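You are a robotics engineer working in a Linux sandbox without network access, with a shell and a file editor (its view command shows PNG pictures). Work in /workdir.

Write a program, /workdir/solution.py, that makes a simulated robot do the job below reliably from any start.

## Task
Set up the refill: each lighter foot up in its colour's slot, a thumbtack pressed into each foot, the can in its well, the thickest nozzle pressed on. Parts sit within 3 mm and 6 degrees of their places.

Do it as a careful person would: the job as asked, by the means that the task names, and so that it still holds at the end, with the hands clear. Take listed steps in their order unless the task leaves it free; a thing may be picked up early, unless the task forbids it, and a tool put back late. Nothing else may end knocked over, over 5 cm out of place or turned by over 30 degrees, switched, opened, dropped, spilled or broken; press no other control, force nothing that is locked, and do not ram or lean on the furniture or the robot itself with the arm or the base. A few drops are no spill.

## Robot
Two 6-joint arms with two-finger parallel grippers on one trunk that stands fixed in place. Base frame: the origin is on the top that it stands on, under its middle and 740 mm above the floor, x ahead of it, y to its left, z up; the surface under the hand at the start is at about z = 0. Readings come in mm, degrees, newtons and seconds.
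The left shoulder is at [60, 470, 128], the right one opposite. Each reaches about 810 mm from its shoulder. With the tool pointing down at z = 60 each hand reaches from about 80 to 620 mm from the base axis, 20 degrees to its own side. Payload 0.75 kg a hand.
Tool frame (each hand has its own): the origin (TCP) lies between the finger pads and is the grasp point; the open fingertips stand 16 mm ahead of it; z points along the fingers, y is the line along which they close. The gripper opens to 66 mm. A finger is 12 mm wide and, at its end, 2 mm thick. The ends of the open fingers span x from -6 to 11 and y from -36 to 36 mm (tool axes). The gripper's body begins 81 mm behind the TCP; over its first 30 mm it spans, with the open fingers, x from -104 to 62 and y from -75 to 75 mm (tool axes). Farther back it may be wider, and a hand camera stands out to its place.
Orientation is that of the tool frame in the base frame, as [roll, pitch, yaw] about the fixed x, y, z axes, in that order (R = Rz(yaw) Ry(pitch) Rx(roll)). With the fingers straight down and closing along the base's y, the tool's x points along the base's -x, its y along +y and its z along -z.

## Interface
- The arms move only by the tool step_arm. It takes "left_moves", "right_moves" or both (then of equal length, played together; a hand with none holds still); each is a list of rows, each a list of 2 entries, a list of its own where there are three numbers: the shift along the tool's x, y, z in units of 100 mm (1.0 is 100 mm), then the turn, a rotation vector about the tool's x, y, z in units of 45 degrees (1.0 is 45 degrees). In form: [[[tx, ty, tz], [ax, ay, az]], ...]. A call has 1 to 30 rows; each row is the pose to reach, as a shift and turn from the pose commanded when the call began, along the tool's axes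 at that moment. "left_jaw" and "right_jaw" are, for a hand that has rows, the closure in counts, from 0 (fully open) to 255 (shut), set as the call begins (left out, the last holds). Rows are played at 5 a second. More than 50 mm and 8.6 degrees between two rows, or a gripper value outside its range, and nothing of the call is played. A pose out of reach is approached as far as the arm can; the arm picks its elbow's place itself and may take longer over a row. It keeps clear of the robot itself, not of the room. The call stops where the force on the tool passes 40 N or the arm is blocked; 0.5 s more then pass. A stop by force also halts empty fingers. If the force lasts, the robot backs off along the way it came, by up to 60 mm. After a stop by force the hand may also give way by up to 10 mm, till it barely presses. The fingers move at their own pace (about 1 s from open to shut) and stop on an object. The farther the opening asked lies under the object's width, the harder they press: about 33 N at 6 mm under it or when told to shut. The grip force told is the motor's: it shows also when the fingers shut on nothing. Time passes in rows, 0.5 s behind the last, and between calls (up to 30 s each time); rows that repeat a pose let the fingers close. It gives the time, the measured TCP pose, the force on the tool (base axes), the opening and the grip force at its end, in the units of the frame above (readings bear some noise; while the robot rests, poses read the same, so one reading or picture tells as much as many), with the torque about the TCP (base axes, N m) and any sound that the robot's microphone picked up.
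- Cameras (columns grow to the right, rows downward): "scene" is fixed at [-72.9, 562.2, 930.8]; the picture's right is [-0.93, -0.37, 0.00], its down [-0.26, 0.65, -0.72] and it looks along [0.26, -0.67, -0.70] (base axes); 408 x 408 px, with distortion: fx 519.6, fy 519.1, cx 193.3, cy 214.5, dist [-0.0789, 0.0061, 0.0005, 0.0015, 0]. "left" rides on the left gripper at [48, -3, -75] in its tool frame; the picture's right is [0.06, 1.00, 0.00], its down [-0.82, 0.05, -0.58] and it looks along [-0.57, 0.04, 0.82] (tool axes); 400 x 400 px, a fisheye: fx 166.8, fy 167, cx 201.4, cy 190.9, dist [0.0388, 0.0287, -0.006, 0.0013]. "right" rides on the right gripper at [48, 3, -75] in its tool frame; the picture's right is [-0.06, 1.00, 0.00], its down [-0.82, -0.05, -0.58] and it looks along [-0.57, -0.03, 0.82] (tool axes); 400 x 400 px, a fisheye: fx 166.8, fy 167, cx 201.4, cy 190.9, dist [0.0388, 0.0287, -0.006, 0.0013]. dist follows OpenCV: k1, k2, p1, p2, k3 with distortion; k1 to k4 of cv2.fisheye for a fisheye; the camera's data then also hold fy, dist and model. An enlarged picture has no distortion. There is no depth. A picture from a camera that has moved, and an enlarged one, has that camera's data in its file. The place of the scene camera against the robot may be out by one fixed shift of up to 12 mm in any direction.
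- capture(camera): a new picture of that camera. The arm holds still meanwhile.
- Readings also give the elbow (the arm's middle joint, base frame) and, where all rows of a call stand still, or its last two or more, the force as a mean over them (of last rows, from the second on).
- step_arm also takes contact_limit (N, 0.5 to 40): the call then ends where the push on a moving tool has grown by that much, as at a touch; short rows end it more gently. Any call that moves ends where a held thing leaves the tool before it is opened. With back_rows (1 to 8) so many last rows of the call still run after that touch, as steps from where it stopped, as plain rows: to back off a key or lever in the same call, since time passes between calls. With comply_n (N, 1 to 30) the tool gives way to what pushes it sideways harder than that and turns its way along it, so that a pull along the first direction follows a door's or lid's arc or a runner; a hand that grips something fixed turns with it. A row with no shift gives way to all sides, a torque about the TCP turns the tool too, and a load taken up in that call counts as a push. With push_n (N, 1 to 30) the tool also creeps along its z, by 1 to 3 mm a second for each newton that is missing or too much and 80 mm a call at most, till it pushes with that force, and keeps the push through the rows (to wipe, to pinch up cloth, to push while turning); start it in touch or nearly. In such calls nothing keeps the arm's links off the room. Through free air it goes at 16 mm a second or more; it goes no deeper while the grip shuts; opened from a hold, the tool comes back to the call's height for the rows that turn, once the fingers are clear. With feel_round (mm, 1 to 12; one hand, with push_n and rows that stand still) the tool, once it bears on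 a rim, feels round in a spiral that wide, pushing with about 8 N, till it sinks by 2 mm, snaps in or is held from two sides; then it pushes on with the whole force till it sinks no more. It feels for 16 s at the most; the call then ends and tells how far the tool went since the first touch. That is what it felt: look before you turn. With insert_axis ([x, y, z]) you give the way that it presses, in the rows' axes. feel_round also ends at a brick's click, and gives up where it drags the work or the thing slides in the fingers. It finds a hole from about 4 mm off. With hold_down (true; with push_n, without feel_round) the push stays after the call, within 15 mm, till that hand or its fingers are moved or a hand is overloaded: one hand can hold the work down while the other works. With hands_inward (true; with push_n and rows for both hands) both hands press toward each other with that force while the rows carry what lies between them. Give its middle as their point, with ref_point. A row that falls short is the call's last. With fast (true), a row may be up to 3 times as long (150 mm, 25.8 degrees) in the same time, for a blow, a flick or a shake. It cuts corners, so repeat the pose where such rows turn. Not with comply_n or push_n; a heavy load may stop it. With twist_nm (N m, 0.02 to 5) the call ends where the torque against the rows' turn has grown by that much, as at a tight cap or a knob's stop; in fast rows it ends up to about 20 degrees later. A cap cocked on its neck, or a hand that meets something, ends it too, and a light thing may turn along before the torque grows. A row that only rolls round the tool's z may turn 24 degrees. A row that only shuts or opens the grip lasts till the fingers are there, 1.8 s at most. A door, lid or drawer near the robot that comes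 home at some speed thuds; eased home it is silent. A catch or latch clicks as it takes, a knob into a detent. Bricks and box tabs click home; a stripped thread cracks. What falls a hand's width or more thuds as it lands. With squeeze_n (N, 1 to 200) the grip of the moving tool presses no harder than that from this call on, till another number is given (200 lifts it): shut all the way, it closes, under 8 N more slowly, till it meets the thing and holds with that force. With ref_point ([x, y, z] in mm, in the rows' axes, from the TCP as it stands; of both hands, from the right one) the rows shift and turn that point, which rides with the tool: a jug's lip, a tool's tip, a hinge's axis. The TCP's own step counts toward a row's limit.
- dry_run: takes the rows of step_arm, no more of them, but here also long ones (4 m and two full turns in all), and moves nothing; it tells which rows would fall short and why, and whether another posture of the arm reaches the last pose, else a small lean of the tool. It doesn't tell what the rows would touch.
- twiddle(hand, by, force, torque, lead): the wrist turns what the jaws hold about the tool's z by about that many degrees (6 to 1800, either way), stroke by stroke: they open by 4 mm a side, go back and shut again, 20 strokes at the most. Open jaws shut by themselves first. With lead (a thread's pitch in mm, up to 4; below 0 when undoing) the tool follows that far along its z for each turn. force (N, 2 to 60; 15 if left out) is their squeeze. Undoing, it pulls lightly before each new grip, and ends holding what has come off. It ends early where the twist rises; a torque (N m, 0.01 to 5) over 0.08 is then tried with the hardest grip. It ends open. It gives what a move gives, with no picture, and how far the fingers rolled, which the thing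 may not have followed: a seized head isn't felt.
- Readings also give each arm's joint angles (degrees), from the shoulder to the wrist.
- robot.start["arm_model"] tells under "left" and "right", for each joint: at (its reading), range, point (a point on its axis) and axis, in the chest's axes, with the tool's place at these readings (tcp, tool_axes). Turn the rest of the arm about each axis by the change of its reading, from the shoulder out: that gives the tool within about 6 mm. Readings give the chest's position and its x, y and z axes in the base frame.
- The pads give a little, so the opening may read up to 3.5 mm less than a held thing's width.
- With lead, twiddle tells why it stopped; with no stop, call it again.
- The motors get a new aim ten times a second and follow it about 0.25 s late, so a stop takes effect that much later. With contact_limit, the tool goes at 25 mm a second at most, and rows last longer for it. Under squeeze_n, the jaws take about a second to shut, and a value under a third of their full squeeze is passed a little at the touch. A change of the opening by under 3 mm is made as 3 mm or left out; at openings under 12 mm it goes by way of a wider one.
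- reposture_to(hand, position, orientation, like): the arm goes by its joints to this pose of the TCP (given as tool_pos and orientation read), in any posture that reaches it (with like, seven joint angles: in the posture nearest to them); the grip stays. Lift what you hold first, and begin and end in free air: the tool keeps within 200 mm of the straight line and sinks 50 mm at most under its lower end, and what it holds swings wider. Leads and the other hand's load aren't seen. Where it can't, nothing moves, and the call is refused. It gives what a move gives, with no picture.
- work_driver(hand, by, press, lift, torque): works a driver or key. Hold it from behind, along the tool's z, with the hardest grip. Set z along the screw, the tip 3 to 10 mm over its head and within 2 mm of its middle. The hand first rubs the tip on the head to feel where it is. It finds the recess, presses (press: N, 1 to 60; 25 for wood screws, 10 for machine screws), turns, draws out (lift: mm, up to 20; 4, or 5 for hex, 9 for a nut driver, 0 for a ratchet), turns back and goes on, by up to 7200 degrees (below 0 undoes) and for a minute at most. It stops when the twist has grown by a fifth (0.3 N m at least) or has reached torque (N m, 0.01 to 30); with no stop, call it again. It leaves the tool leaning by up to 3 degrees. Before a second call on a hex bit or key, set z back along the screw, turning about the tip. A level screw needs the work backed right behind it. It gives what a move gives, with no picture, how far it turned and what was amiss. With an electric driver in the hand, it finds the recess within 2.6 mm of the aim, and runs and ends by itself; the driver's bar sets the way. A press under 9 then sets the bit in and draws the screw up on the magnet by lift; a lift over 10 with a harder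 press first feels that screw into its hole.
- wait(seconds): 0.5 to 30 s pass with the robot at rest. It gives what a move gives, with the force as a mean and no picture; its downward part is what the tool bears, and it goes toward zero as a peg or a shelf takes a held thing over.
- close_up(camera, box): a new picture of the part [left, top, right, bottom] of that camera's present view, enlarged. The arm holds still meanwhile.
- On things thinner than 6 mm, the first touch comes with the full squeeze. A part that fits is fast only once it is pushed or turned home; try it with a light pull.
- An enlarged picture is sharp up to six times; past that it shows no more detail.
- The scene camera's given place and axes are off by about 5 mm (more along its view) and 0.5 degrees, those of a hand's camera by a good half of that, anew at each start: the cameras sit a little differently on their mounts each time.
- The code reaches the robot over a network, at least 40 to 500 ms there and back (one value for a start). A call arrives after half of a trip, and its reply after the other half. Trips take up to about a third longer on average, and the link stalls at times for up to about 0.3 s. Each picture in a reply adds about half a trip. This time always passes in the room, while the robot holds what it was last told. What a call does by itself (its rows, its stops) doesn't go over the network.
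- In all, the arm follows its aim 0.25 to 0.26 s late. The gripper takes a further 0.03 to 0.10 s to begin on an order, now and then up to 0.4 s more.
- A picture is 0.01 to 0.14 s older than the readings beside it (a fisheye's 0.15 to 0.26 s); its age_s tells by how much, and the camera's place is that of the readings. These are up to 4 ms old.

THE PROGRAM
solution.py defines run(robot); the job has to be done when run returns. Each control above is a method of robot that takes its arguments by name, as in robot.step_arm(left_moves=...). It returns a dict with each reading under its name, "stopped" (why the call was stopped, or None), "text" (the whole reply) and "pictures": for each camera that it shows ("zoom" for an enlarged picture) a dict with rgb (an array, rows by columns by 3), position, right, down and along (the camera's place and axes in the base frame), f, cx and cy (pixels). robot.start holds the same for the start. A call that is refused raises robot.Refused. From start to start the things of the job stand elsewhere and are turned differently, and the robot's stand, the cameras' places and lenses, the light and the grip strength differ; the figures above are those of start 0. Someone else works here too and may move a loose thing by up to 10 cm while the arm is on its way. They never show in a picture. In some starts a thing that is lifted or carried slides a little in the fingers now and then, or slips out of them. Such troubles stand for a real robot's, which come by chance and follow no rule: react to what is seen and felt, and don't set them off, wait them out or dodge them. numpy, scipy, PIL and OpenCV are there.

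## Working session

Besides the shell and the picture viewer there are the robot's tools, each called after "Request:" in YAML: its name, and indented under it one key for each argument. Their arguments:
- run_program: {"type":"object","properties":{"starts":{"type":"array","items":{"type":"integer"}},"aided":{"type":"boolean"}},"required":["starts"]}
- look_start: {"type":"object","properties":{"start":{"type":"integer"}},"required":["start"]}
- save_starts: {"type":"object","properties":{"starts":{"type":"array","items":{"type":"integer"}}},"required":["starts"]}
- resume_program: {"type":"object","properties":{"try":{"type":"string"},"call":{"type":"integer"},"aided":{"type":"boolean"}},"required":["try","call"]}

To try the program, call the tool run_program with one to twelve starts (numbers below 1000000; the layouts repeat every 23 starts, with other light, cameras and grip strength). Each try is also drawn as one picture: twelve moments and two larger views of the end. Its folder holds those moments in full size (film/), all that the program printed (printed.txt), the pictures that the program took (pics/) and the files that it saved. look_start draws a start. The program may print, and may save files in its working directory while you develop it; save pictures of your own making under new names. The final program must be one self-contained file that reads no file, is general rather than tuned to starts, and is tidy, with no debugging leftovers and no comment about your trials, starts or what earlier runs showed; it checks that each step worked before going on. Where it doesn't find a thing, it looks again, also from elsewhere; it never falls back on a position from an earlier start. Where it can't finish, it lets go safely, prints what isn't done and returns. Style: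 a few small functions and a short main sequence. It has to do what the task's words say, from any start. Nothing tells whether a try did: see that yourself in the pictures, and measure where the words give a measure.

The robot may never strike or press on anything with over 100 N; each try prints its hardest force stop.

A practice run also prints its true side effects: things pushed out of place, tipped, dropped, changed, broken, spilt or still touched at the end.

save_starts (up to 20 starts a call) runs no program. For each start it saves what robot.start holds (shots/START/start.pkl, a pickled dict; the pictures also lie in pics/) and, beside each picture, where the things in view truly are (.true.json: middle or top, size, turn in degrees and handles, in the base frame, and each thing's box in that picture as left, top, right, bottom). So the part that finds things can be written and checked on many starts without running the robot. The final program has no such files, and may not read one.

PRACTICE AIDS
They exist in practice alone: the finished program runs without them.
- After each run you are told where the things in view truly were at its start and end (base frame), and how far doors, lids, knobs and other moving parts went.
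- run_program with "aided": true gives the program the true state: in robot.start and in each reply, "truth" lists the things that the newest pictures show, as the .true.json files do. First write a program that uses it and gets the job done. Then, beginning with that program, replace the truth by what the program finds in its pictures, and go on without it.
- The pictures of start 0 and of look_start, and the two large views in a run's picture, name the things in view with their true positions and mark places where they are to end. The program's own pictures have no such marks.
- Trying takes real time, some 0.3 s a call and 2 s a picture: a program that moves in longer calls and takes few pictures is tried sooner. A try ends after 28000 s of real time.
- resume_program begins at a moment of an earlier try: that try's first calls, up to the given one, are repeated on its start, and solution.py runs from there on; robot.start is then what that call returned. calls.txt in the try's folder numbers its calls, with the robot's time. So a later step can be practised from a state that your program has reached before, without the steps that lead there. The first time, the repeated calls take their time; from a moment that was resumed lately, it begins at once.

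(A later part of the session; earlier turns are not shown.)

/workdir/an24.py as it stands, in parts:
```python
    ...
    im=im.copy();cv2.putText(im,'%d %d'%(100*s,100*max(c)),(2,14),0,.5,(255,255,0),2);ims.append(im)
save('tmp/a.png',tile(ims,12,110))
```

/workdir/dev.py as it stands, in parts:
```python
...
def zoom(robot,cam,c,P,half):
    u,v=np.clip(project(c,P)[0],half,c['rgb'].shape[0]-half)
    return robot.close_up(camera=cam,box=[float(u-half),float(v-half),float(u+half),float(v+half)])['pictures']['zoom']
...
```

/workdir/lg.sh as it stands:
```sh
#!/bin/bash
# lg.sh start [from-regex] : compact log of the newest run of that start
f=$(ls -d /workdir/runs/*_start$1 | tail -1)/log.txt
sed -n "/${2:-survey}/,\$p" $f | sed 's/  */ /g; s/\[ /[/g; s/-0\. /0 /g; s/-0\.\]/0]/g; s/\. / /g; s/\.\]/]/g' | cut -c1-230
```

Request:
run_program:
  starts: [20,21,22,43,44,45,46,47,48,49,50,51]

```text
start 20: the program ran to its end; ended at 3007 s after 1583 calls; force stops 0; side effects: none; picture: runs/045_start20/film.png
truly, at the start (base frame, mm): empty lighter middle [204.0, -395.0, 7.0], turned 2.0 degrees; empty lighter middle [437.0, -413.0, 7.0], turned -4.0 degrees; empty lighter middle [281.0, -415.0, 7.0], turned 19.0 degrees; small gas can middle [308.0, -78.0, 70.0], turned -101.0 degrees; scrap tray middle [265.0, 405.0, 9.0], turned -90.0 degrees; burner tube middle [335.0, 245.0, 104.0], turned -90.0 degrees; wind shield middle [335.0, 245.0, 109.0], turned -90.0 degrees; bench burner middle [335.0, 245.0, 38.0], turned -90.0 degrees; burner leaflet middle [614.0, 275.0, 133.0], turned -90.0 degrees; refill leaflet middle [576.0, -322.0, 133.0], turned -89.0 degrees; sooty jet middle [295.0, 115.0, 21.0], turned -90.0 degrees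; new jet middle [255.0, 115.0, 21.0], turned -90.0 degrees
truly, at the end (base frame, mm): empty lighter middle [361.0, -175.0, 47.0], turned 91.0 degrees; empty lighter middle [361.0, -225.0, 47.0], turned 90.0 degrees; empty lighter middle [362.0, -125.0, 47.0], turned 90.0 degrees; small gas can middle [355.0, -289.0, 76.0], turned -101.0 degrees; thumbtack middle [361.0, -225.0, 89.0], turned -164.0 degrees; thumbtack middle [361.0, -125.0, 89.0], turned 60.0 degrees; thumbtack middle [361.0, -175.0, 89.0], turned 167.0 degrees; thick adapter nozzle middle [355.0, -289.0, 146.0], turned 149.0 degrees; burner tube middle [335.0, 245.0, 104.0], turned -90.0 degrees; wind shield middle [335.0, 245.0, 109.0], turned -90.0 degrees; scrap tray middle [265.0, 405.0, 9.0], turned -90.0 degrees; bench burner middle [335.0, 245.0, 38.0], turned -90.0 degrees; burner leaflet middle [614.0, 275.0, 133.0], turned -90.0 degrees; refill leaflet middle [576.0, -322.0, 133.0], turned -89.0 degrees; sooty jet middle [295.0, 115.0, 21.0], turned -90.0 degrees
truly, parts that move: light switch rocker turns from -7 (shut) to 7 (open) degrees: 7 at the start, 7 to 7 on the way, 7 at the end

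start 21: the program ran to its end; ended at 2740 s after 1612 calls; force stops 0; side effects: none; picture: runs/045_start21/film.png
truly, at the start (base frame, mm): empty lighter middle [225.0, -383.0, 7.0], turned -14.0 degrees; empty lighter middle [315.0, -381.0, 7.0], turned 0.0 degrees; empty lighter middle [405.0, -376.0, 7.0], turned -2.0 degrees; small gas can middle [158.0, -124.0, 70.0], turned -87.0 degrees; thumbtack middle [329.0, -34.0, 4.0], turned 128.0 degrees; thumbtack middle [211.0, -245.0, 4.0], turned -105.0 degrees; thick adapter nozzle middle [344.0, 55.0, 3.0], turned -165.0 degrees; burner tube middle [335.0, 295.0, 104.0], turned -90.0 degrees; wind shield middle [335.0, 295.0, 109.0], turned -90.0 degrees; scrap tray middle [265.0, 455.0, 9.0], turned -90.0 degrees; bench burner middle [335.0, 295.0, 38.0], turned -90.0 degrees; burner leaflet middle [614.0, 325.0, 133.0], turned -90.0 degrees; refill leaflet middle [619.0, -146.0, 133.0], turned -87.0 degrees; sooty jet middle [295.0, 165.0, 21.0], turned -90.0 degrees; new jet middle [255.0, 165.0, 21.0], turned -90.0 degrees
truly, at the end (base frame, mm): empty lighter middle [361.0, -125.0, 47.0], turned 91.0 degrees; empty lighter middle [361.0, -175.0, 47.0], turned 91.0 degrees; empty lighter middle [361.0, -75.0, 47.0], turned 92.0 degrees; small gas can middle [355.0, -240.0, 76.0], turned -86.0 degrees; thumbtack middle [361.0, -175.0, 90.0], turned 132.0 degrees; thumbtack middle [361.0, -75.0, 89.0], turned -8.0 degrees; thumbtack middle [361.0, -125.0, 89.0], turned 167.0 degrees; thick adapter nozzle middle [355.0, -240.0, 146.0], turned 111.0 degrees; burner tube middle [335.0, 295.0, 104.0], turned -90.0 degrees; wind shield middle [335.0, 295.0, 109.0], turned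 -90.0 degrees; scrap tray middle [265.0, 455.0, 9.0], turned -90.0 degrees; bench burner middle [335.0, 295.0, 38.0], turned -90.0 degrees; burner leaflet middle [614.0, 325.0, 133.0], turned -90.0 degrees; sooty jet middle [295.0, 165.0, 21.0], turned -90.0 degrees; new jet middle [255.0, 165.0, 21.0], turned -90.0 degrees; light switch rocker middle [736.0, -500.0, 453.0], turned to 7.0 degrees (shut -7.0, open 7.0)
truly, parts that move: light switch rocker turns from -7 (shut) to 7 (open) degrees: 7 at the start, 7 to 7 on the way, 7 at the end

start 22: the program ran to its end; ended at 2726 s after 1492 calls; force stops 0; side effects: none; picture: runs/045_start22/film.png
truly, at the start (base frame, mm): empty lighter middle [168.0, -337.0, 7.0], turned 4.0 degrees; empty lighter middle [321.0, -383.0, 7.0], turned -12.0 degrees; empty lighter middle [383.0, -403.0, 7.0], turned 12.0 degrees; small gas can middle [260.0, 27.0, 70.0], turned -24.0 degrees; thumbtack middle [399.0, 77.0, 4.0], turned -95.0 degrees; burner tube middle [335.0, 295.0, 104.0], turned -90.0 degrees; wind shield middle [335.0, 295.0, 109.0], turned -90.0 degrees; scrap tray middle [265.0, 455.0, 9.0], turned -90.0 degrees; bench burner middle [335.0, 295.0, 38.0], turned -90.0 degrees; burner leaflet middle [614.0, 325.0, 133.0], turned -90.0 degrees; sooty jet middle [295.0, 165.0, 21.0], turned -90.0 degrees; new jet middle [255.0, 165.0, 21.0], turned -90.0 degrees; refill leaflet middle [584.0, -149.0, 133.0], turned -79.0 degrees
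truly, at the end (base frame, mm): empty lighter middle [361.0, -125.0, 47.0], turned 90.0 degrees; empty lighter middle [361.0, -175.0, 47.0], turned 90.0 degrees; empty lighter middle [361.0, -75.0, 47.0], turned 92.0 degrees; small gas can middle [356.0, -240.0, 76.0], turned -25.0 degrees; thumbtack middle [361.0, -125.0, 89.0], turned -163.0 degrees; thumbtack middle [361.0, -75.0, 89.0], turned 166.0 degrees; thumbtack middle [361.0, -175.0, 89.0], turned -70.0 degrees; thick adapter nozzle middle [356.0, -240.0, 146.0], turned 21.0 degrees; burner tube middle [335.0, 295.0, 104.0], turned -90.0 degrees; wind shield middle [335.0, 295.0, 109.0], turned -90.0 degrees; scrap tray middle [265.0, 455.0, 9.0], turned -90.0 degrees; bench burner middle [335.0, 295.0, 38.0], turned -90.0 degrees; burner leaflet middle [614.0, 325.0, 133.0], turned -90.0 degrees; sooty jet middle [295.0, 165.0, 21.0], turned -90.0 degrees; new jet middle [255.0, 165.0, 21.0], turned -90.0 degrees; refill leaflet middle [584.0, -149.0, 133.0], turned -79.0 degrees
truly, parts that move: light switch rocker turns from -7 (shut) to 7 (open) degrees: 7 at the start, 7 to 7 on the way, 7 at the end

start 43: the program ran to its end; ended at 2947 s after 1401 calls; force stops 0; side effects: none; picture: runs/045_start43/film.png
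truly, at the start (base frame, mm): empty lighter middle [204.0, -395.0, 7.0], turned 2.0 degrees; empty lighter middle [437.0, -413.0, 7.0], turned -4.0 degrees; empty lighter middle [281.0, -415.0, 7.0], turned 19.0 degrees; small gas can middle [308.0, -78.0, 70.0], turned -101.0 degrees; thumbtack middle [354.0, -10.0, 4.0], turned 7.0 degrees; burner tube middle [335.0, 245.0, 104.0], turned -90.0 degrees; wind shield middle [335.0, 245.0, 109.0], turned -90.0 degrees; scrap tray middle [265.0, 405.0, 9.0], turned -90.0 degrees; bench burner middle [335.0, 245.0, 38.0], turned -90.0 degrees; refill leaflet middle [576.0, -323.0, 133.0], turned -89.0 degrees; burner leaflet middle [614.0, 275.0, 133.0], turned -90.0 degrees; sooty jet middle [295.0, 115.0, 21.0], turned -90.0 degrees
truly, at the end (base frame, mm): empty lighter middle [361.0, -175.0, 47.0], turned 90.0 degrees; empty lighter middle [361.0, -225.0, 47.0], turned 91.0 degrees; empty lighter middle [361.0, -125.0, 47.0], turned 90.0 degrees; small gas can middle [355.0, -290.0, 76.0], turned -101.0 degrees; thumbtack middle [361.0, -225.0, 89.0], turned -102.0 degrees; thumbtack middle [361.0, -175.0, 90.0], turned -164.0 degrees; thumbtack middle [361.0, -125.0, 89.0], turned 163.0 degrees; thick adapter nozzle middle [355.0, -290.0, 146.0], turned 147.0 degrees; burner tube middle [335.0, 245.0, 104.0], turned -90.0 degrees; wind shield middle [335.0, 245.0, 109.0], turned -90.0 degrees; scrap tray middle [265.0, 405.0, 9.0], turned -90.0 degrees; bench burner middle [335.0, 245.0, 38.0], turned -90.0 degrees; burner leaflet middle [614.0, 275.0, 133.0], turned -90.0 degrees; refill leaflet middle [576.0, -323.0, 133.0], turned -89.0 degrees; sooty jet middle [295.0, 115.0, 21.0], turned -90.0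 degrees
truly, parts that move: light switch rocker turns from -7 (shut) to 7 (open) degrees: 7 at the start, 7 to 7 on the way, 7 at the end

start 44: the program ran to its end; ended at 2321 s after 1400 calls; force stops 0; side effects: none; picture: runs/045_start44/film.png
truly, at the start (base frame, mm): empty lighter middle [225.0, -383.0, 7.0], turned -14.0 degrees; empty lighter middle [315.0, -381.0, 7.0], turned 0.0 degrees; empty lighter middle [405.0, -376.0, 7.0], turned -2.0 degrees; small gas can middle [158.0, -124.0, 70.0], turned -87.0 degrees; thumbtack middle [329.0, -34.0, 4.0], turned 128.0 degrees; thumbtack middle [211.0, -245.0, 4.0], turned -105.0 degrees; thumbtack middle [424.0, -278.0, 4.0], turned 166.0 degrees; thick adapter nozzle middle [344.0, 55.0, 3.0], turned -165.0 degrees; burner tube middle [335.0, 295.0, 104.0], turned -90.0 degrees; wind shield middle [335.0, 295.0, 109.0], turned -90.0 degrees; scrap tray middle [265.0, 455.0, 9.0], turned -90.0 degrees; bench burner middle [335.0, 295.0, 38.0], turned -90.0 degrees; burner leaflet middle [614.0, 325.0, 133.0], turned -90.0 degrees; thin adapter nozzle middle [245.0, -270.0, 20.0], turned -90.0 degrees; middling adapter nozzle middle [245.0, -190.0, 20.0], turned -90.0 degrees; sooty jet middle [295.0, 165.0, 21.0], turned -90.0 degrees
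truly, at the end (base frame, mm): empty lighter middle [361.0, -125.0, 47.0], turned 90.0 degrees; empty lighter middle [361.0, -175.0, 47.0], turned 91.0 degrees; empty lighter middle [361.0, -75.0, 47.0], turned 90.0 degrees; small gas can middle [355.0, -240.0, 76.0], turned -88.0 degrees; thumbtack middle [361.0, -125.0, 89.0], turned 136.0 degrees; thumbtack middle [361.0, -175.0, 90.0], turned -167.0 degrees; thumbtack middle [361.0, -75.0, 89.0], turned 165.0 degrees; thick adapter nozzle middle [355.0, -240.0, 146.0], turned -177.0 degrees; burner tube middle [335.0, 295.0, 104.0], turned -90.0 degrees; wind shield middle [335.0, 295.0, 109.0], turned -90.0 degrees; scrap tray middle [265.0, 455.0, 9.0], turned -90.0 degrees; bench burner middle [335.0, 295.0, 38.0], turned -90.0 degrees; burner leaflet middle [614.0, 325.0, 133.0], turned -90.0 degrees; sooty jet middle [295.0, 165.0, 21.0], turned -90.0 degrees; new jet middle [255.0, 165.0, 21.0], turned -90.0 degrees; refill leaflet middle [619.0, -146.0, 133.0], turned -87.0 degrees

start 45: the program ran to its end; ended at 2647 s after 1415 calls; force stops 0; side effects: none; picture: runs/045_start45/film.png
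truly, at the start (base frame, mm): empty lighter middle [168.0, -337.0, 7.0], turned 4.0 degrees; empty lighter middle [321.0, -383.0, 7.0], turned -12.0 degrees; empty lighter middle [383.0, -403.0, 7.0], turned 12.0 degrees; small gas can middle [260.0, 27.0, 70.0], turned -24.0 degrees; thumbtack middle [392.0, -330.0, 4.0], turned -25.0 degrees; thumbtack middle [399.0, 77.0, 4.0], turned -95.0 degrees; burner tube middle [335.0, 295.0, 104.0], turned -90.0 degrees; wind shield middle [335.0, 295.0, 109.0], turned -90.0 degrees; scrap tray middle [265.0, 455.0, 9.0], turned -90.0 degrees; bench burner middle [335.0, 295.0, 38.0], turned -90.0 degrees; burner leaflet middle [614.0, 325.0, 133.0], turned -90.0 degrees; sooty jet middle [295.0, 165.0, 21.0], turned -90.0 degrees; new jet middle [255.0, 165.0, 21.0], turned -90.0 degrees; refill leaflet middle [584.0, -149.0, 133.0], turned -79.0 degrees
truly, at the end (base frame, mm): empty lighter middle [361.0, -125.0, 47.0], turned 90.0 degrees; empty lighter middle [361.0, -175.0, 47.0], turned 90.0 degrees; empty lighter middle [361.0, -75.0, 47.0], turned 91.0 degrees; small gas can middle [356.0, -240.0, 76.0], turned -29.0 degrees; thumbtack middle [361.0, -175.0, 89.0], turned -169.0 degrees; thumbtack middle [361.0, -125.0, 89.0], turned 167.0 degrees; thumbtack middle [361.0, -75.0, 90.0], turned -135.0 degrees; thick adapter nozzle middle [356.0, -240.0, 146.0], turned 15.0 degrees; burner tube middle [335.0, 295.0, 104.0], turned -90.0 degrees; wind shield middle [335.0, 295.0, 109.0], turned -90.0 degrees; scrap tray middle [265.0, 455.0, 9.0], turned -90.0 degrees; bench burner middle [335.0, 295.0, 38.0], turned -90.0 degrees; burner leaflet middle [614.0, 325.0, 133.0], turned -90.0 degrees; middling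 adapter nozzle middle [245.0, -190.0, 20.0], turned -90.0 degrees; sooty jet middle [295.0, 165.0, 21.0], turned -90.0 degrees; new jet middle [255.0, 165.0, 21.0], turned -90.0 degrees

start 46: the program ran to its end; ended at 3575 s after 1835 calls; force stops 3, the hardest at 40 N; side effects: none; picture: runs/045_start46/film.png
truly, at the start (base frame, mm): empty lighter middle [218.0, -355.0, 7.0], turned 16.0 degrees; empty lighter middle [330.0, -376.0, 7.0], turned -4.0 degrees; empty lighter middle [400.0, -356.0, 7.0], turned 30.0 degrees; small gas can middle [280.0, -154.0, 70.0], turned 87.0 degrees; thumbtack middle [166.0, -63.0, 4.0], turned -92.0 degrees; thumbtack middle [171.0, 10.0, 4.0], turned -29.0 degrees; thick adapter nozzle middle [411.0, -278.0, 3.0], turned 94.0 degrees; burner tube middle [335.0, 295.0, 104.0], turned -90.0 degrees; wind shield middle [335.0, 295.0, 109.0], turned -90.0 degrees; scrap tray middle [265.0, 455.0, 9.0], turned -90.0 degrees; bench burner middle [335.0, 295.0, 38.0], turned -90.0 degrees; burner leaflet middle [614.0, 325.0, 133.0], turned -90.0 degrees; thin adapter nozzle middle [245.0, -270.0, 20.0], turned -90.0 degrees; middling adapter nozzle middle [245.0, -190.0, 20.0], turned -90.0 degrees; sooty jet middle [295.0, 165.0, 21.0], turned -90.0 degrees; new jet middle [255.0, 165.0, 21.0], turned -90.0 degrees
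truly, at the end (base frame, mm): empty lighter middle [361.0, -125.0, 47.0], turned 90.0 degrees; empty lighter middle [362.0, -175.0, 47.0], turned 91.0 degrees; empty lighter middle [361.0, -75.0, 47.0], turned 90.0 degrees; small gas can middle [355.0, -239.0, 76.0], turned 85.0 degrees; thumbtack middle [361.0, -125.0, 89.0], turned -168.0 degrees; thumbtack middle [361.0, -75.0, 89.0], turned -48.0 degrees; thumbtack middle [362.0, -175.0, 89.0], turned 166.0 degrees; thick adapter nozzle middle [355.0, -239.0, 146.0], turned -113.0 degrees; burner tube middle [335.0, 295.0, 104.0], turned -90.0 degrees; wind shield middle [335.0, 295.0, 109.0], turned -90.0 degrees; scrap tray middle [265.0, 455.0, 9.0], turned -90.0 degrees; bench burner middle [335.0, 295.0, 38.0], turned -90.0 degrees; burner leaflet middle [614.0, 325.0, 133.0], turned -90.0 degrees; thin adapter nozzle middle [245.0, -270.0, 20.0], turned -90.0 degrees; middling adapter nozzle middle [245.0, -190.0, 20.0], turned -90.0 degrees; sooty jet middle [295.0, 165.0, 21.0], turned -90.0 degrees

start 47: the program ran to its end; ended at 2460 s after 1401 calls; force stops 0; side effects: none; picture: runs/045_start47/film.png
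truly, at the start (base frame, mm): empty lighter middle [199.0, -361.0, 7.0], turned -25.0 degrees; empty lighter middle [286.0, -357.0, 7.0], turned -6.0 degrees; empty lighter middle [422.0, -429.0, 7.0], turned -3.0 degrees; small gas can middle [424.0, -151.0, 70.0], turned -13.0 degrees; thumbtack middle [266.0, -7.0, 4.0], turned -141.0 degrees; thumbtack middle [213.0, -46.0, 4.0], turned -86.0 degrees; burner tube middle [335.0, 295.0, 104.0], turned -90.0 degrees; wind shield middle [335.0, 295.0, 109.0], turned -90.0 degrees; scrap tray middle [265.0, 455.0, 9.0], turned -90.0 degrees; bench burner middle [335.0, 295.0, 38.0], turned -90.0 degrees; burner leaflet middle [614.0, 325.0, 133.0], turned -90.0 degrees; refill leaflet middle [613.0, -228.0, 133.0], turned -87.0 degrees; sooty jet middle [295.0, 165.0, 21.0], turned -90.0 degrees; new jet middle [255.0, 165.0, 21.0], turned -90.0 degrees
truly, at the end (base frame, mm): empty lighter middle [361.0, -125.0, 47.0], turned 90.0 degrees; empty lighter middle [361.0, -175.0, 47.0], turned 91.0 degrees; empty lighter middle [362.0, -75.0, 47.0], turned 90.0 degrees; small gas can middle [356.0, -240.0, 76.0], turned -12.0 degrees; thumbtack middle [362.0, -75.0, 89.0], turned 162.0 degrees; thumbtack middle [361.0, -125.0, 89.0], turned 166.0 degrees; thumbtack middle [361.0, -175.0, 90.0], turned -104.0 degrees; thick adapter nozzle middle [356.0, -240.0, 146.0], turned 33.0 degrees; burner tube middle [335.0, 295.0, 104.0], turned -90.0 degrees; wind shield middle [335.0, 295.0, 109.0], turned -90.0 degrees; scrap tray middle [265.0, 455.0, 9.0], turned -90.0 degrees; bench burner middle [335.0, 295.0, 38.0], turned -90.0 degrees; burner leaflet middle [614.0, 325.0, 133.0], turned -90.0 degrees; middling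 adapter nozzle middle [245.0, -190.0, 20.0], turned -90.0 degrees; refill leaflet middle [613.0, -228.0, 133.0], turned -87.0 degrees; sooty jet middle [295.0, 165.0, 21.0], turned -90.0 degrees
truly, parts that move: light switch rocker turns from -7 (shut) to 7 (open) degrees: 7 at the start, 7 to 7 on the way, 7 at the end

start 48: the program ran to its end; ended at 2889 s after 1499 calls; force stops 0; side effects: none; picture: runs/045_start48/film.png
truly, at the start (base frame, mm): empty lighter middle [216.0, -395.0, 7.0], turned 11.0 degrees; empty lighter middle [305.0, -427.0, 7.0], turned 20.0 degrees; empty lighter middle [419.0, -375.0, 7.0], turned -32.0 degrees; small gas can middle [435.0, -221.0, 70.0], turned 153.0 degrees; thumbtack middle [170.0, -65.0, 4.0], turned -38.0 degrees; thumbtack middle [154.0, -120.0, 4.0], turned -23.0 degrees; thick adapter nozzle middle [202.0, -160.0, 6.0], turned 63.0 degrees; burner tube middle [335.0, 295.0, 104.0], turned -90.0 degrees; wind shield middle [335.0, 295.0, 109.0], turned -90.0 degrees; scrap tray middle [265.0, 455.0, 9.0], turned -90.0 degrees; thin adapter nozzle middle [245.0, -270.0, 20.0], turned -90.0 degrees; bench burner middle [335.0, 295.0, 38.0], turned -90.0 degrees; burner leaflet middle [614.0, 325.0, 133.0], turned -90.0 degrees; middling adapter nozzle middle [245.0, -190.0, 20.0], turned -90.0 degrees; refill leaflet middle [606.0, -186.0, 133.0], turned -87.0 degrees; sooty jet middle [295.0, 165.0, 21.0], turned -90.0 degrees
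truly, at the end (base frame, mm): empty lighter middle [361.0, -125.0, 47.0], turned 90.0 degrees; empty lighter middle [361.0, -175.0, 47.0], turned 90.0 degrees; empty lighter middle [361.0, -76.0, 47.0], turned 90.0 degrees; small gas can middle [355.0, -240.0, 76.0], turned 152.0 degrees; thumbtack middle [361.0, -125.0, 89.0], turned 48.0 degrees; thumbtack middle [361.0, -75.0, 89.0], turned -172.0 degrees; thumbtack middle [361.0, -175.0, 89.0], turned -142.0 degrees; thick adapter nozzle middle [355.0, -240.0, 146.0], turned -23.0 degrees; burner tube middle [335.0, 295.0, 104.0], turned -90.0 degrees; wind shield middle [335.0, 295.0, 109.0], turned -90.0 degrees; scrap tray middle [265.0, 455.0, 9.0], turned -90.0 degrees; bench burner middle [335.0, 295.0, 38.0], turned -90.0 degrees; burner leaflet middle [614.0, 325.0, 133.0], turned -90.0 degrees; sooty jet middle [295.0, 165.0, 21.0], turned -90.0 degrees; new jet middle [255.0, 165.0, 21.0], turned -90.0 degrees; refill leaflet middle [606.0, -186.0, 133.0], turned -87.0 degrees

start 49: the program ran to its end; ended at 3097 s after 1512 calls; force stops 0; side effects: none; picture: runs/045_start49/film.png
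truly, at the start (base frame, mm): empty lighter middle [183.0, -277.0, 7.0], turned 42.0 degrees; empty lighter middle [314.0, -400.0, 7.0], turned -10.0 degrees; empty lighter middle [389.0, -363.0, 7.0], turned -26.0 degrees; small gas can middle [230.0, 38.0, 70.0], turned 99.0 degrees; thumbtack middle [222.0, 138.0, 4.0], turned 35.0 degrees; thumbtack middle [300.0, -29.0, 4.0], turned 163.0 degrees; burner tube middle [335.0, 295.0, 104.0], turned -90.0 degrees; wind shield middle [335.0, 295.0, 109.0], turned -90.0 degrees; scrap tray middle [265.0, 455.0, 9.0], turned -90.0 degrees; bench burner middle [335.0, 295.0, 38.0], turned -90.0 degrees; burner leaflet middle [614.0, 325.0, 133.0], turned -90.0 degrees; sooty jet middle [295.0, 165.0, 21.0], turned -90.0 degrees; new jet middle [255.0, 165.0, 21.0], turned -90.0 degrees
truly, at the end (base frame, mm): empty lighter middle [361.0, -125.0, 47.0], turned 90.0 degrees; empty lighter middle [361.0, -175.0, 47.0], turned 91.0 degrees; empty lighter middle [361.0, -75.0, 47.0], turned 91.0 degrees; small gas can middle [355.0, -240.0, 76.0], turned 97.0 degrees; thumbtack middle [361.0, -125.0, 90.0], turned 155.0 degrees; thumbtack middle [361.0, -75.0, 89.0], turned -164.0 degrees; thumbtack middle [361.0, -175.0, 89.0], turned 46.0 degrees; thick adapter nozzle middle [355.0, -240.0, 146.0], turned -27.0 degrees; burner tube middle [335.0, 295.0, 104.0], turned -90.0 degrees; wind shield middle [335.0, 295.0, 109.0], turned -90.0 degrees; scrap tray middle [265.0, 455.0, 9.0], turned -90.0 degrees; bench burner middle [335.0, 295.0, 38.0], turned -90.0 degrees; burner leaflet middle [614.0, 325.0, 133.0], turned -90.0 degrees; sooty jet middle [295.0, 165.0, 21.0], turned -90.0 degrees; new jet middle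 [255.0, 165.0, 21.0], turned -90.0 degrees; refill leaflet middle [601.0, -163.0, 133.0], turned -96.0 degrees

start 50: the program ran to its end; ended at 2637 s after 1468 calls; force stops 0; side effects: none; picture: runs/045_start50/film.png
truly, at the start (base frame, mm): empty lighter middle [193.0, -343.0, 7.0], turned -25.0 degrees; empty lighter middle [269.0, -424.0, 7.0], turned -1.0 degrees; empty lighter middle [357.0, -397.0, 7.0], turned -2.0 degrees; small gas can middle [279.0, -23.0, 70.0], turned -4.0 degrees; thumbtack middle [169.0, -27.0, 4.0], turned -147.0 degrees; thumbtack middle [312.0, 39.0, 4.0], turned 29.0 degrees; burner tube middle [335.0, 295.0, 104.0], turned -90.0 degrees; wind shield middle [335.0, 295.0, 109.0], turned -90.0 degrees; scrap tray middle [265.0, 455.0, 9.0], turned -90.0 degrees; bench burner middle [335.0, 295.0, 38.0], turned -90.0 degrees; burner leaflet middle [614.0, 325.0, 133.0], turned -90.0 degrees; sooty jet middle [295.0, 165.0, 21.0], turned -90.0 degrees; new jet middle [255.0, 165.0, 21.0], turned -90.0 degrees
truly, at the end (base frame, mm): empty lighter middle [361.0, -125.0, 47.0], turned 91.0 degrees; empty lighter middle [361.0, -175.0, 47.0], turned 91.0 degrees; empty lighter middle [361.0, -75.0, 47.0], turned 90.0 degrees; small gas can middle [355.0, -240.0, 76.0], turned -4.0 degrees; thumbtack middle [362.0, -175.0, 89.0], turned 170.0 degrees; thumbtack middle [361.0, -125.0, 89.0], turned 164.0 degrees; thumbtack middle [362.0, -75.0, 89.0], turned -160.0 degrees; thick adapter nozzle middle [355.0, -240.0, 146.0], turned -139.0 degrees; burner tube middle [335.0, 295.0, 104.0], turned -90.0 degrees; wind shield middle [335.0, 295.0, 109.0], turned -90.0 degrees; scrap tray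 middle [265.0, 455.0, 9.0], turned -90.0 degrees; bench burner middle [335.0, 295.0, 38.0], turned -90.0 degrees; burner leaflet middle [614.0, 325.0, 133.0], turned -90.0 degrees; sooty jet middle [295.0, 165.0, 21.0], turned -90.0 degrees; refill leaflet middle [587.0, -188.0, 133.0], turned -81.0 degrees; new jet middle [255.0, 165.0, 21.0], turned -90.0 degrees
truly, parts that move: light switch rocker turns from -7 (shut) to 7 (open) degrees: 7 at the start, 7 to 7 on the way, 7 at the end

start 51: the program ran to its end; ended at 2814 s after 1618 calls; force stops 0; side effects: none; picture: runs/045_start51/film.png
truly, at the start (base frame, mm): empty lighter middle [171.0, -347.0, 7.0], turned -2.0 degrees; empty lighter middle [305.0, -470.0, 7.0], turned 23.0 degrees; empty lighter middle [381.0, -383.0, 7.0], turned -25.0 degrees; small gas can middle [290.0, -332.0, 70.0], turned -120.0 degrees; thumbtack middle [336.0, -28.0, 4.0], turned 86.0 degrees; thumbtack middle [194.0, -38.0, 4.0], turned -58.0 degrees; scrap tray middle [265.0, 405.0, 9.0], turned -90.0 degrees; burner tube middle [335.0, 245.0, 104.0], turned -90.0 degrees; wind shield middle [335.0, 245.0, 109.0], turned -90.0 degrees; bench burner middle [335.0, 245.0, 38.0], turned -90.0 degrees; burner leaflet middle [614.0, 275.0, 133.0], turned -90.0 degrees; refill leaflet middle [536.0, -328.0, 133.0], turned -91.0 degrees; sooty jet middle [295.0, 115.0, 21.0], turned -90.0 degrees; new jet middle [255.0, 115.0, 21.0], turned -90.0 degrees
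truly, at the end (base frame, mm): empty lighter middle [361.0, -175.0, 47.0], turned 89.0 degrees; empty lighter middle [361.0, -225.0, 47.0], turned 90.0 degrees; empty lighter middle [361.0, -125.0, 47.0], turned 91.0 degrees; small gas can middle [355.0, -290.0, 76.0], turned -120.0 degrees; thumbtack middle [362.0, -175.0, 89.0], turned 166.0 degrees; thumbtack middle [361.0, -125.0, 90.0], turned 164.0 degrees; thumbtack middle [361.0, -225.0, 89.0], turned 165.0 degrees; thick adapter nozzle middle [355.0, -290.0, 146.0], turned -107.0 degrees; burner tube middle [335.0, 245.0, 104.0], turned -90.0 degrees; wind shield middle [335.0, 245.0, 109.0], turned -90.0 degrees; scrap tray middle [265.0, 405.0, 9.0], turned -90.0 degrees; refill leaflet middle [536.0, -328.0, 133.0], turned -91.0 degrees; bench burner middle [335.0, 245.0, 38.0], turned -90.0 degrees; burner leaflet middle [614.0, 275.0, 133.0], turned -90.0 degrees; sooty jet middle [295.0, 115.0, 21.0], turned -90.0 degrees; light switch rocker middle [736.0, -550.0, 453.0], turned to 7.0 degrees (shut -7.0, open 7.0)
truly, parts that move: light switch rocker turns from -7 (shut) to 7 (open) degrees: 7 at the start, 7 to 7 on the way, 7 at the end
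```

```bash
cd /workdir; for s in 20 21 22 43 44 45 46 47 48 49 50 51; do echo "== $s snaps $(./lg.sh $s | grep -c '\*\* right snap') $(./lg.sh $s | tail -1)"; ./lg.sh $s | grep "PRINT\|\*\*.*stopped\|thud" | cut -c1-190; done
cat > fin.py <<'E'
import sys,glob,cv2,numpy as np
ims=[]
for d in sorted(glob.glob('runs/%s_start*'%sys.argv[1]),key=lambda d:int(d.split('start')[1])):
    f=sorted(glob.glob(d+'/pics/*.png'))
    im=cv2.imread(d+'/film.png');h,w=im.shape[:2]
    a=cv2.imread(sorted(glob.glob(d+'/film/*.png'))[-1]);a=cv2.resize(a[170:330,70:230],(320,320),interpolation=cv2.INTER_CUBIC)
    a=np.clip(a*(150/np.percentile(a,80)),0,255).astype(np.uint8)
    cv2.putText(a,d.split('start')[1],(4,22),0,.8,(0,0,0),4);cv2.putText(a,d.split('start')[1],(4,22),0,.8,(0,255,255),2);ims.append(a)
while len(ims)%4: ims.append(ims[0]*0)
cv2.imwrite('tmp/a.png',np.vstack([np.hstack(ims[i:i+4]) for i in range(0,len(ims),4)]))
E
rm -f tmp/a.png; python fin.py 045; ls runs/045_start20/pics | tail -5; ls runs/045_start20/pics | wc -l
```

```text
== 20 snaps 4 3007 #1583 end real 3642 cpu 107
3007 #1583 PRINT The refill is set up.
== 21 snaps 4 2740 #1612 end real 3317 cpu 193
1238 #738 PRINT Trouble: the green thumbtack on the yellow lighter isn't as it was.
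2740 #1612 PRINT The refill is set up.
== 22 snaps 4 2726 #1492 end real 3227 cpu 146
1170 #618 PRINT Trouble: the green thumbtack on the purple lighter isn't in the hand.
2726 #1492 PRINT The refill is set up.
== 43 snaps 4 2947 #1401 end real 3375 cpu 97
2947 #1401 PRINT The refill is set up.
== 44 snaps 4 2321 #1400 end real 2864 cpu 109
2321 #1400 PRINT The refill is set up.
== 45 snaps 4 2647 #1415 end real 3238 cpu 125
 788 #430 ** right stopped in row 5 (right hand): it sank and bears again, or is held from two sides; None [-0.2 40.9 78.5] [-0.3 -2.1 1.3]
2647 #1415 PRINT The refill is set up.
== 46 snaps 4 3575 #1835 end real 3931 cpu 159
1870 #961 ** right stopped in row 1 (right hand): the force on the tool passed its limit at 40 N (the readings are from after the stop); None [-172.4 131 15.1] [0.2 0.6 0.2]
1871 #962 PRINT Trouble: the right hand has no free way to [-90 -60 220].
2392 #1219 ** right stopped in row 1 (right hand): the force on the tool passed its limit at 40 N (the readings are from after the stop); None [-171.2 132.7 15.2] [0.6 1.1 0.4]
2426 #1235 PRINT Trouble: the green thumbtack on the red lighter doesn't sit well in the hand.
2674 #1358 ** right stopped in row 1 (right hand): the force on the tool passed its limit at 40 N (the readings are from after the stop); None [-172 134.9 15.3] [0.1 -1.4 2 ]
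3575 #1835 PRINT The refill is set up.
== 47 snaps 4 2460 #1401 end real 2931 cpu 105
 848 #474 ** right stopped in row 5 (right hand): it sank and bears again, or is held from two sides; None [-1.2 90.1 77.4] [-1.2 -2.4 0.4]
 977 #543 PRINT Trouble: the green thumbtack on the purple lighter isn't as it was.
2460 #1401 PRINT The refill is set up.
== 48 snaps 4 2889 #1499 end real 3335 cpu 105
1520 #782 PRINT Trouble: the green thumbtack on the yellow lighter isn't in the hand.
2889 #1499 PRINT The refill is set up.
== 49 snaps 4 3097 #1512 end real 3562 cpu 112
 443 #213 PRINT Trouble: the green thumbtack on the purple lighter isn't in the hand.
3097 #1512 PRINT The refill is set up.
== 50 snaps 4 2637 #1468 end real 3183 cpu 103
2637 #1468 PRINT The refill is set up.
== 51 snaps 4 2814 #1618 end real 3348 cpu 106
 897 #549 PRINT Trouble: the yellow lighter isn't in the hand.
2814 #1618 PRINT The refill is set up.
981_zoom.png
992_zoom.json
992_zoom.png
993_zoom.json
993_zoom.png
416
```

View /workdir/tmp/a.png

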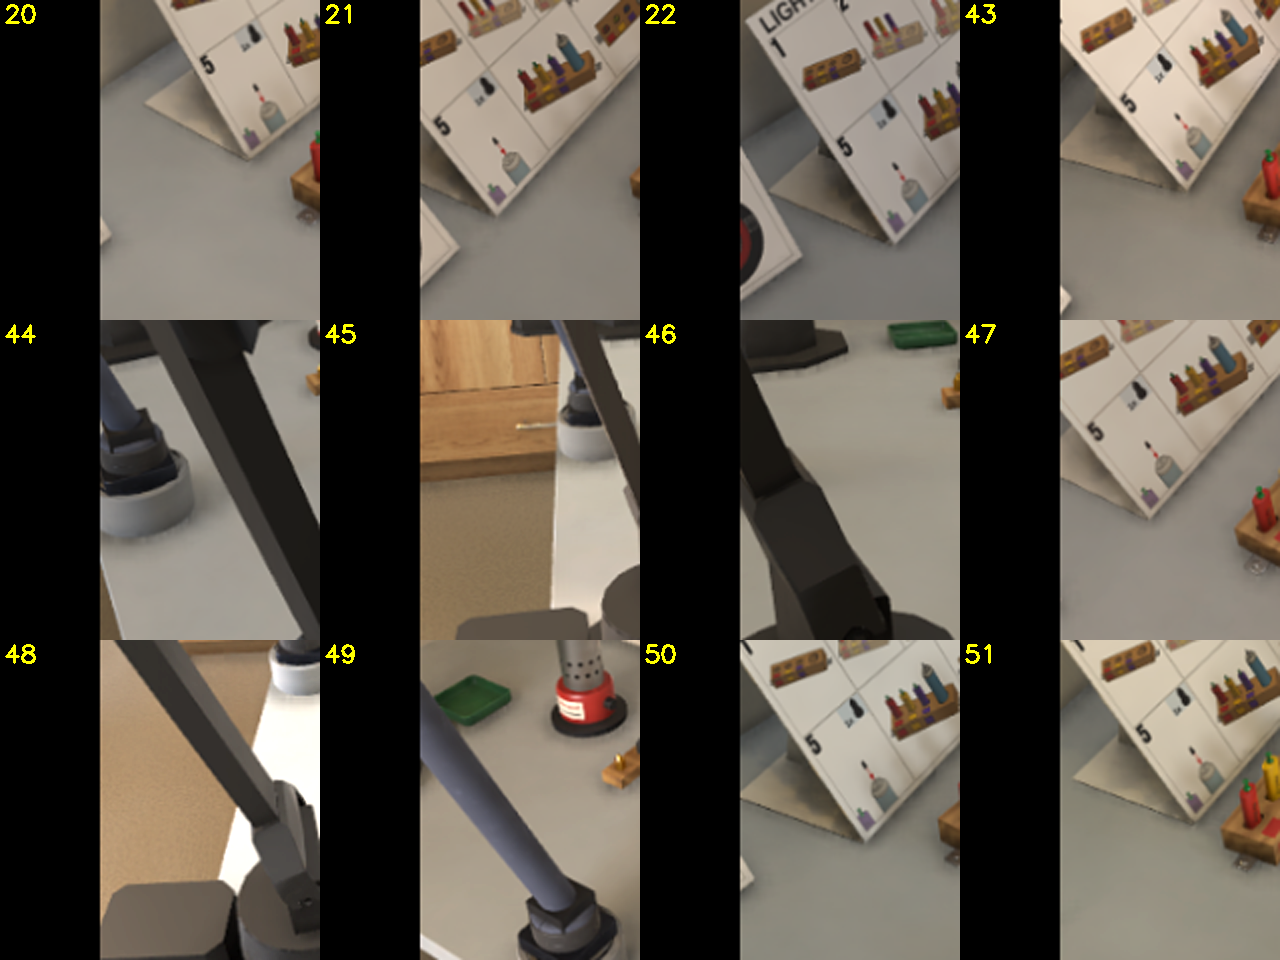

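```bash
cd /workdir && cat > fin.py <<'E'
import sys,glob,cv2,numpy as np,os
ims=[]
for d in sorted(glob.glob('runs/%s_start*'%sys.argv[1]),key=lambda d:int(d.split('start')[1])):
    f=sorted(glob.glob(d+'/pics/*zoom.png'),key=lambda p:int(os.path.basename(p).split('_')[0]))
    a=cv2.resize(cv2.imread(f[int(sys.argv[2]) if len(sys.argv)>2 else -14]),(320,320),interpolation=cv2.INTER_AREA)[::-1,::-1].copy()
    a=np.clip(a*(170/np.percentile(a,85)),0,255).astype(np.uint8)
    cv2.putText(a,d.split('start')[1],(4,22),0,.8,(0,0,0),4);cv2.putText(a,d.split('start')[1],(4,22),0,.8,(0,255,255),2);ims.append(a)
while len(ims)%4: ims.append(ims[0]*0)
cv2.imwrite('tmp/a.png',np.vstack([np.hstack(ims[i:i+4]) for i in range(0,len(ims),4)]))
E
rm -f tmp/a.png; python fin.py 045 -13
```

```text
(no output)
```

View /workdir/tmp/a.png

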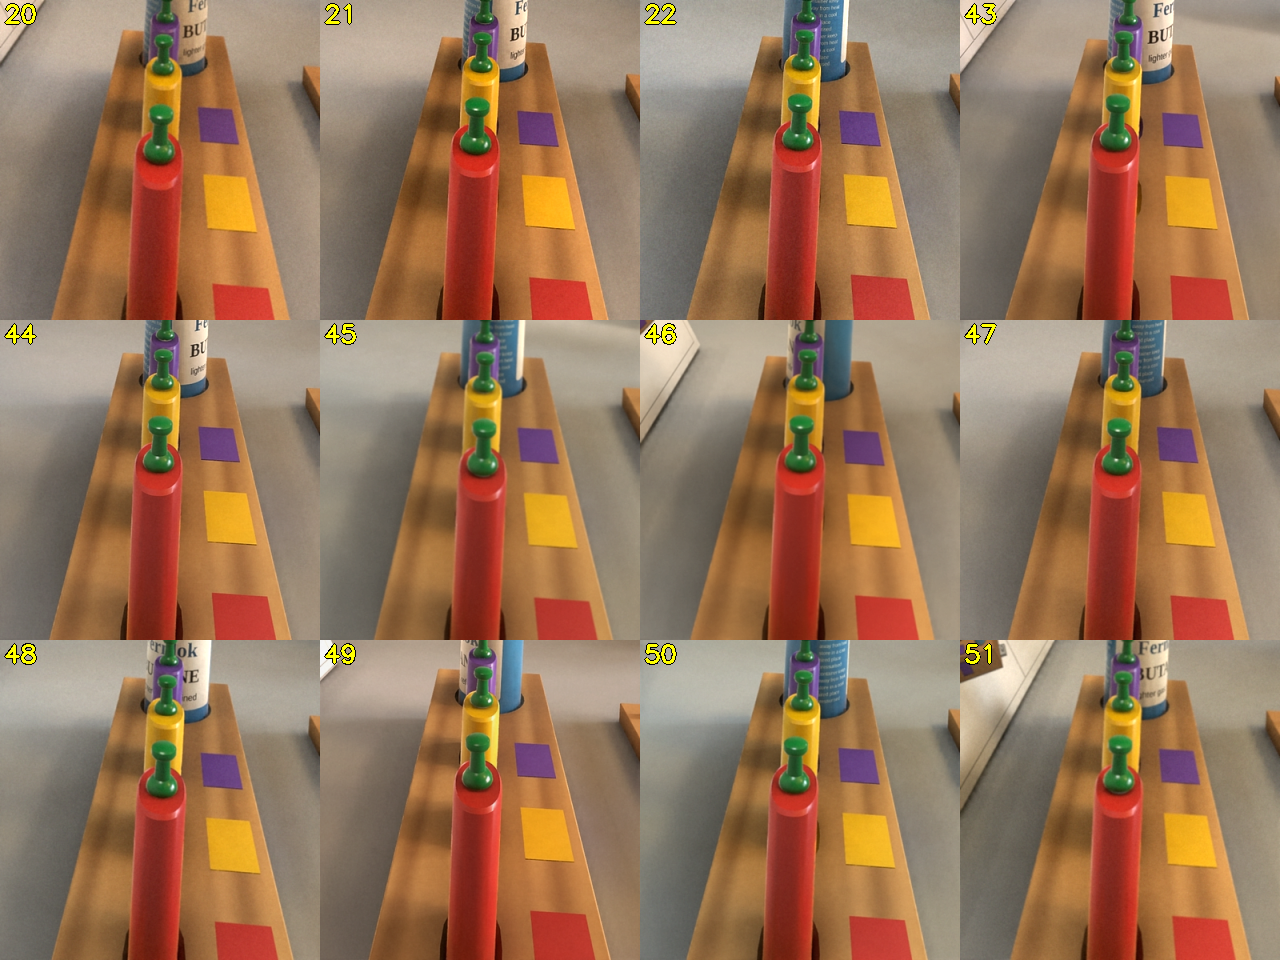

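```bash
cd /workdir && ./lg.sh 46 | awk '$1>=1790 && $1<=1960' | cut -c1-200; echo ...; ./lg.sh 46 | awk '$1>=2340 && $1<=2720' | cut -c1-200
```

```text
1792 #919 push 3.7:3(0.2,-0.0) 2.7:3(0.3,-0.3) 0.5:2(0.1,-0.5) 0.1:9 lat [0.1 -0.3] F [0.3 1.9 9.3] w 23.9
1797 #922 grip 7.8/31N/3
1799 #923 = None [-190 103 17] head14 lean0 roll180 w7.8
1799 #923 spare_place tack yellow lighter <right open24>
1799 #925 = [-158.6 141.4 4.5] down45 
1814 #935 push 7.0:4(0.8,0.4) 4.1:2(0.6,-1.4) 3.8:3(0.7,-1.3) 1.5:2 -0.4:6 -0.4:6 lat [0.5 -1 ] F [-1.2 -4.7 6.4] w 7.8
1827 #943 spot@68 ['[-158.2 139 4.4] down44 0.91']
1827 #944 pick tack yellow lighter <right open24>
1848 #951 refit@69 thumbta [-157.9 140.8 4.4] down43 0.95 moved [0.3 1.9 0 ] dz0.0
1848 #951 spot@70 ['[-157.9 140.8 4.4] down43 0.95']
1864 #956 close_in 2 [0 0.7 0.3] [0.1 0.2 -0.1]
1867 #959 push 2.1:3(-0.2,-1.2) 1.3:2(0.1,-0.9) 1.2:10(-0.0,-0.2) lat [0 -0.2] F [-2.6 -8.6 10.2] w 23.6
1870 #961 ** right stopped in row 1 (right hand): the force on the tool passed its limit at 40 N (the readings are from after the stop); None [-172.4 131 15.1] [0.2 0.6 0.2]
1870 #961 grip 5.9/31N/0
1871 #962 = None [-170 130 15] head43 lean40 roll180 w8.1
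1871 #962 insert tack yellow lighter
1871 #962 !! the right hand has no free way to [-90 -60 220]
1871 #962 PRINT Trouble: the right hand has no free way to [-90 -60 220].
1875 #963 spare_place tack yellow lighter <right open24>
1875 #965 = [-78.6 221.4 4.5] down45 
1888 #974 push 7.8:2(-0.1,-0.3) 6.5:3(0.7,-0.9) 2.9:2(1.2,-1.5) 1.3:4 1.2:6 lat [0.9 -1.7] F [-2.4 -7.5 6.5] w 7.8
1893 #977 install tack yellow lighter
1893 #977 make_way blue can
1919 #986 spot@71 []
1919 #986 survey 0 0 0 0
...
2348 #1202 refit@90 thumbta [-160.3 143.8 4.4] down47 0.95 moved [0.3 1.6 0 ] dz0.0
2348 #1202 spot@91 ['[-160.3 143.8 4.4] down47 0.95']
2383 #1211 close_in 6 [-0.8 -1 -0.7] [-0.1 0.2 0.5]
2388 #1216 push 3.5:4(0.4,-0.3) 2.2:3(0.2,-0.2) 1.0:4(-0.4,-0.2) 1.0:5 1.0:8 lat [-0.6 0 ] F [-2 -2.8 8.4] w 24.2
2392 #1219 ** right stopped in row 1 (right hand): the force on the tool passed its limit at 40 N (the readings are from after the stop); None [-171.2 132.7 15.2] [0.6 1.1 0.4]
2392 #1219 grip 8.4/0N/0
2394 #1220 = None [-171 132 14] head47 lean40 roll180 w8.4
2394 #1220 insert tack red lighter
2426 #1233 refit@92 lighter [5.9 89.6 87.6] tilt[0 0.1] yaw2 0.96 moved [0 0.4 -0.9] dz0.6
2426 #1235 refit@94 thumbta [9.5 91.7 112 ] tilt[-14.8 2.4] yaw0 0.00 moved [1.3 0.4 0 ] dz1.0
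2426 #1235 !! the green thumbtack on the red lighter doesn't sit well in the hand
2426 #1235 PRINT Trouble: the green thumbtack on the red lighter doesn't sit well in the hand.
2438 #1239 spare_place tack red lighter <right open24>
2438 #1241 = [-78.6 221.4 4.5] down45 
2460 #1249 push 5.3:3(-0.9,0.5) 3.0:2(-1.4,-1.0) 1.1:6(-1.4,-1.5) lat [-1.4 -1.5] F [-2.2 -6.5 6.5] w 8.4
2464 #1252 install tack red lighter
2464 #1252 make_way blue can
2490 #1261 spot@96 []
2490 #1261 survey 0 0 0 0
2608 #1328 spot@97 ['[-258.5 -61 127.3] tilt[0 0] yaw0 0.95']
2614 #1332 refit@98 can [-258.3 -61.1 127.3] tilt[0 0] yaw0 0.80 moved [0.1 -0.1 0 ] dz0.0
2614 #1332 = None 
2623 #1336 spot@99 ['[-159.4 143.9 4.4] down47 0.94']
2623 #1337 pick tack red lighter <right open24>
2644 #1344 refit@100 thumbta [-159.3 145.8 4.4] down47 0.95 moved [0.2 1.9 0 ] dz0.0
2644 #1344 spot@101 ['[-159.3 145.8 4.4] down47 0.95']
2666 #1351 close_in 4 [-0.5 -0.2 1 ] [-0.1 0.1 0.2]
2670 #1355 push 3.7:2(0.4,-0.0) 1.8:2(0.3,-0.3) 1.3:5(0.3,-0.1) 1.3:8 lat [0.2 -0.1] F [-0.6 -1.3 7.5] w 24.5
2674 #1358 ** right stopped in row 1 (right hand): the force on the tool passed its limit at 40 N (the readings are from after the stop); None [-172 134.9 15.3] [0.1 -1.4 2 ]
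2674 #1358 grip 5.9/31N/2
2676 #1359 = None [-170 134 15] head47 lean40 roll180 w5.9
2676 #1359 insert tack red lighter
2708 #1372 refit@102 lighter [6.4 89.5 87.3] tilt[0.2 0.1] yaw3 0.96 moved [0.5 0.3 -1.1] dz0.4
2708 #1374 refit@104 thumbta [6.4 90.3 111.3] tilt[-3.3 -0.2] yaw-0 0.89 moved [-0.5 -0.3 -1.9] dz0.6
```

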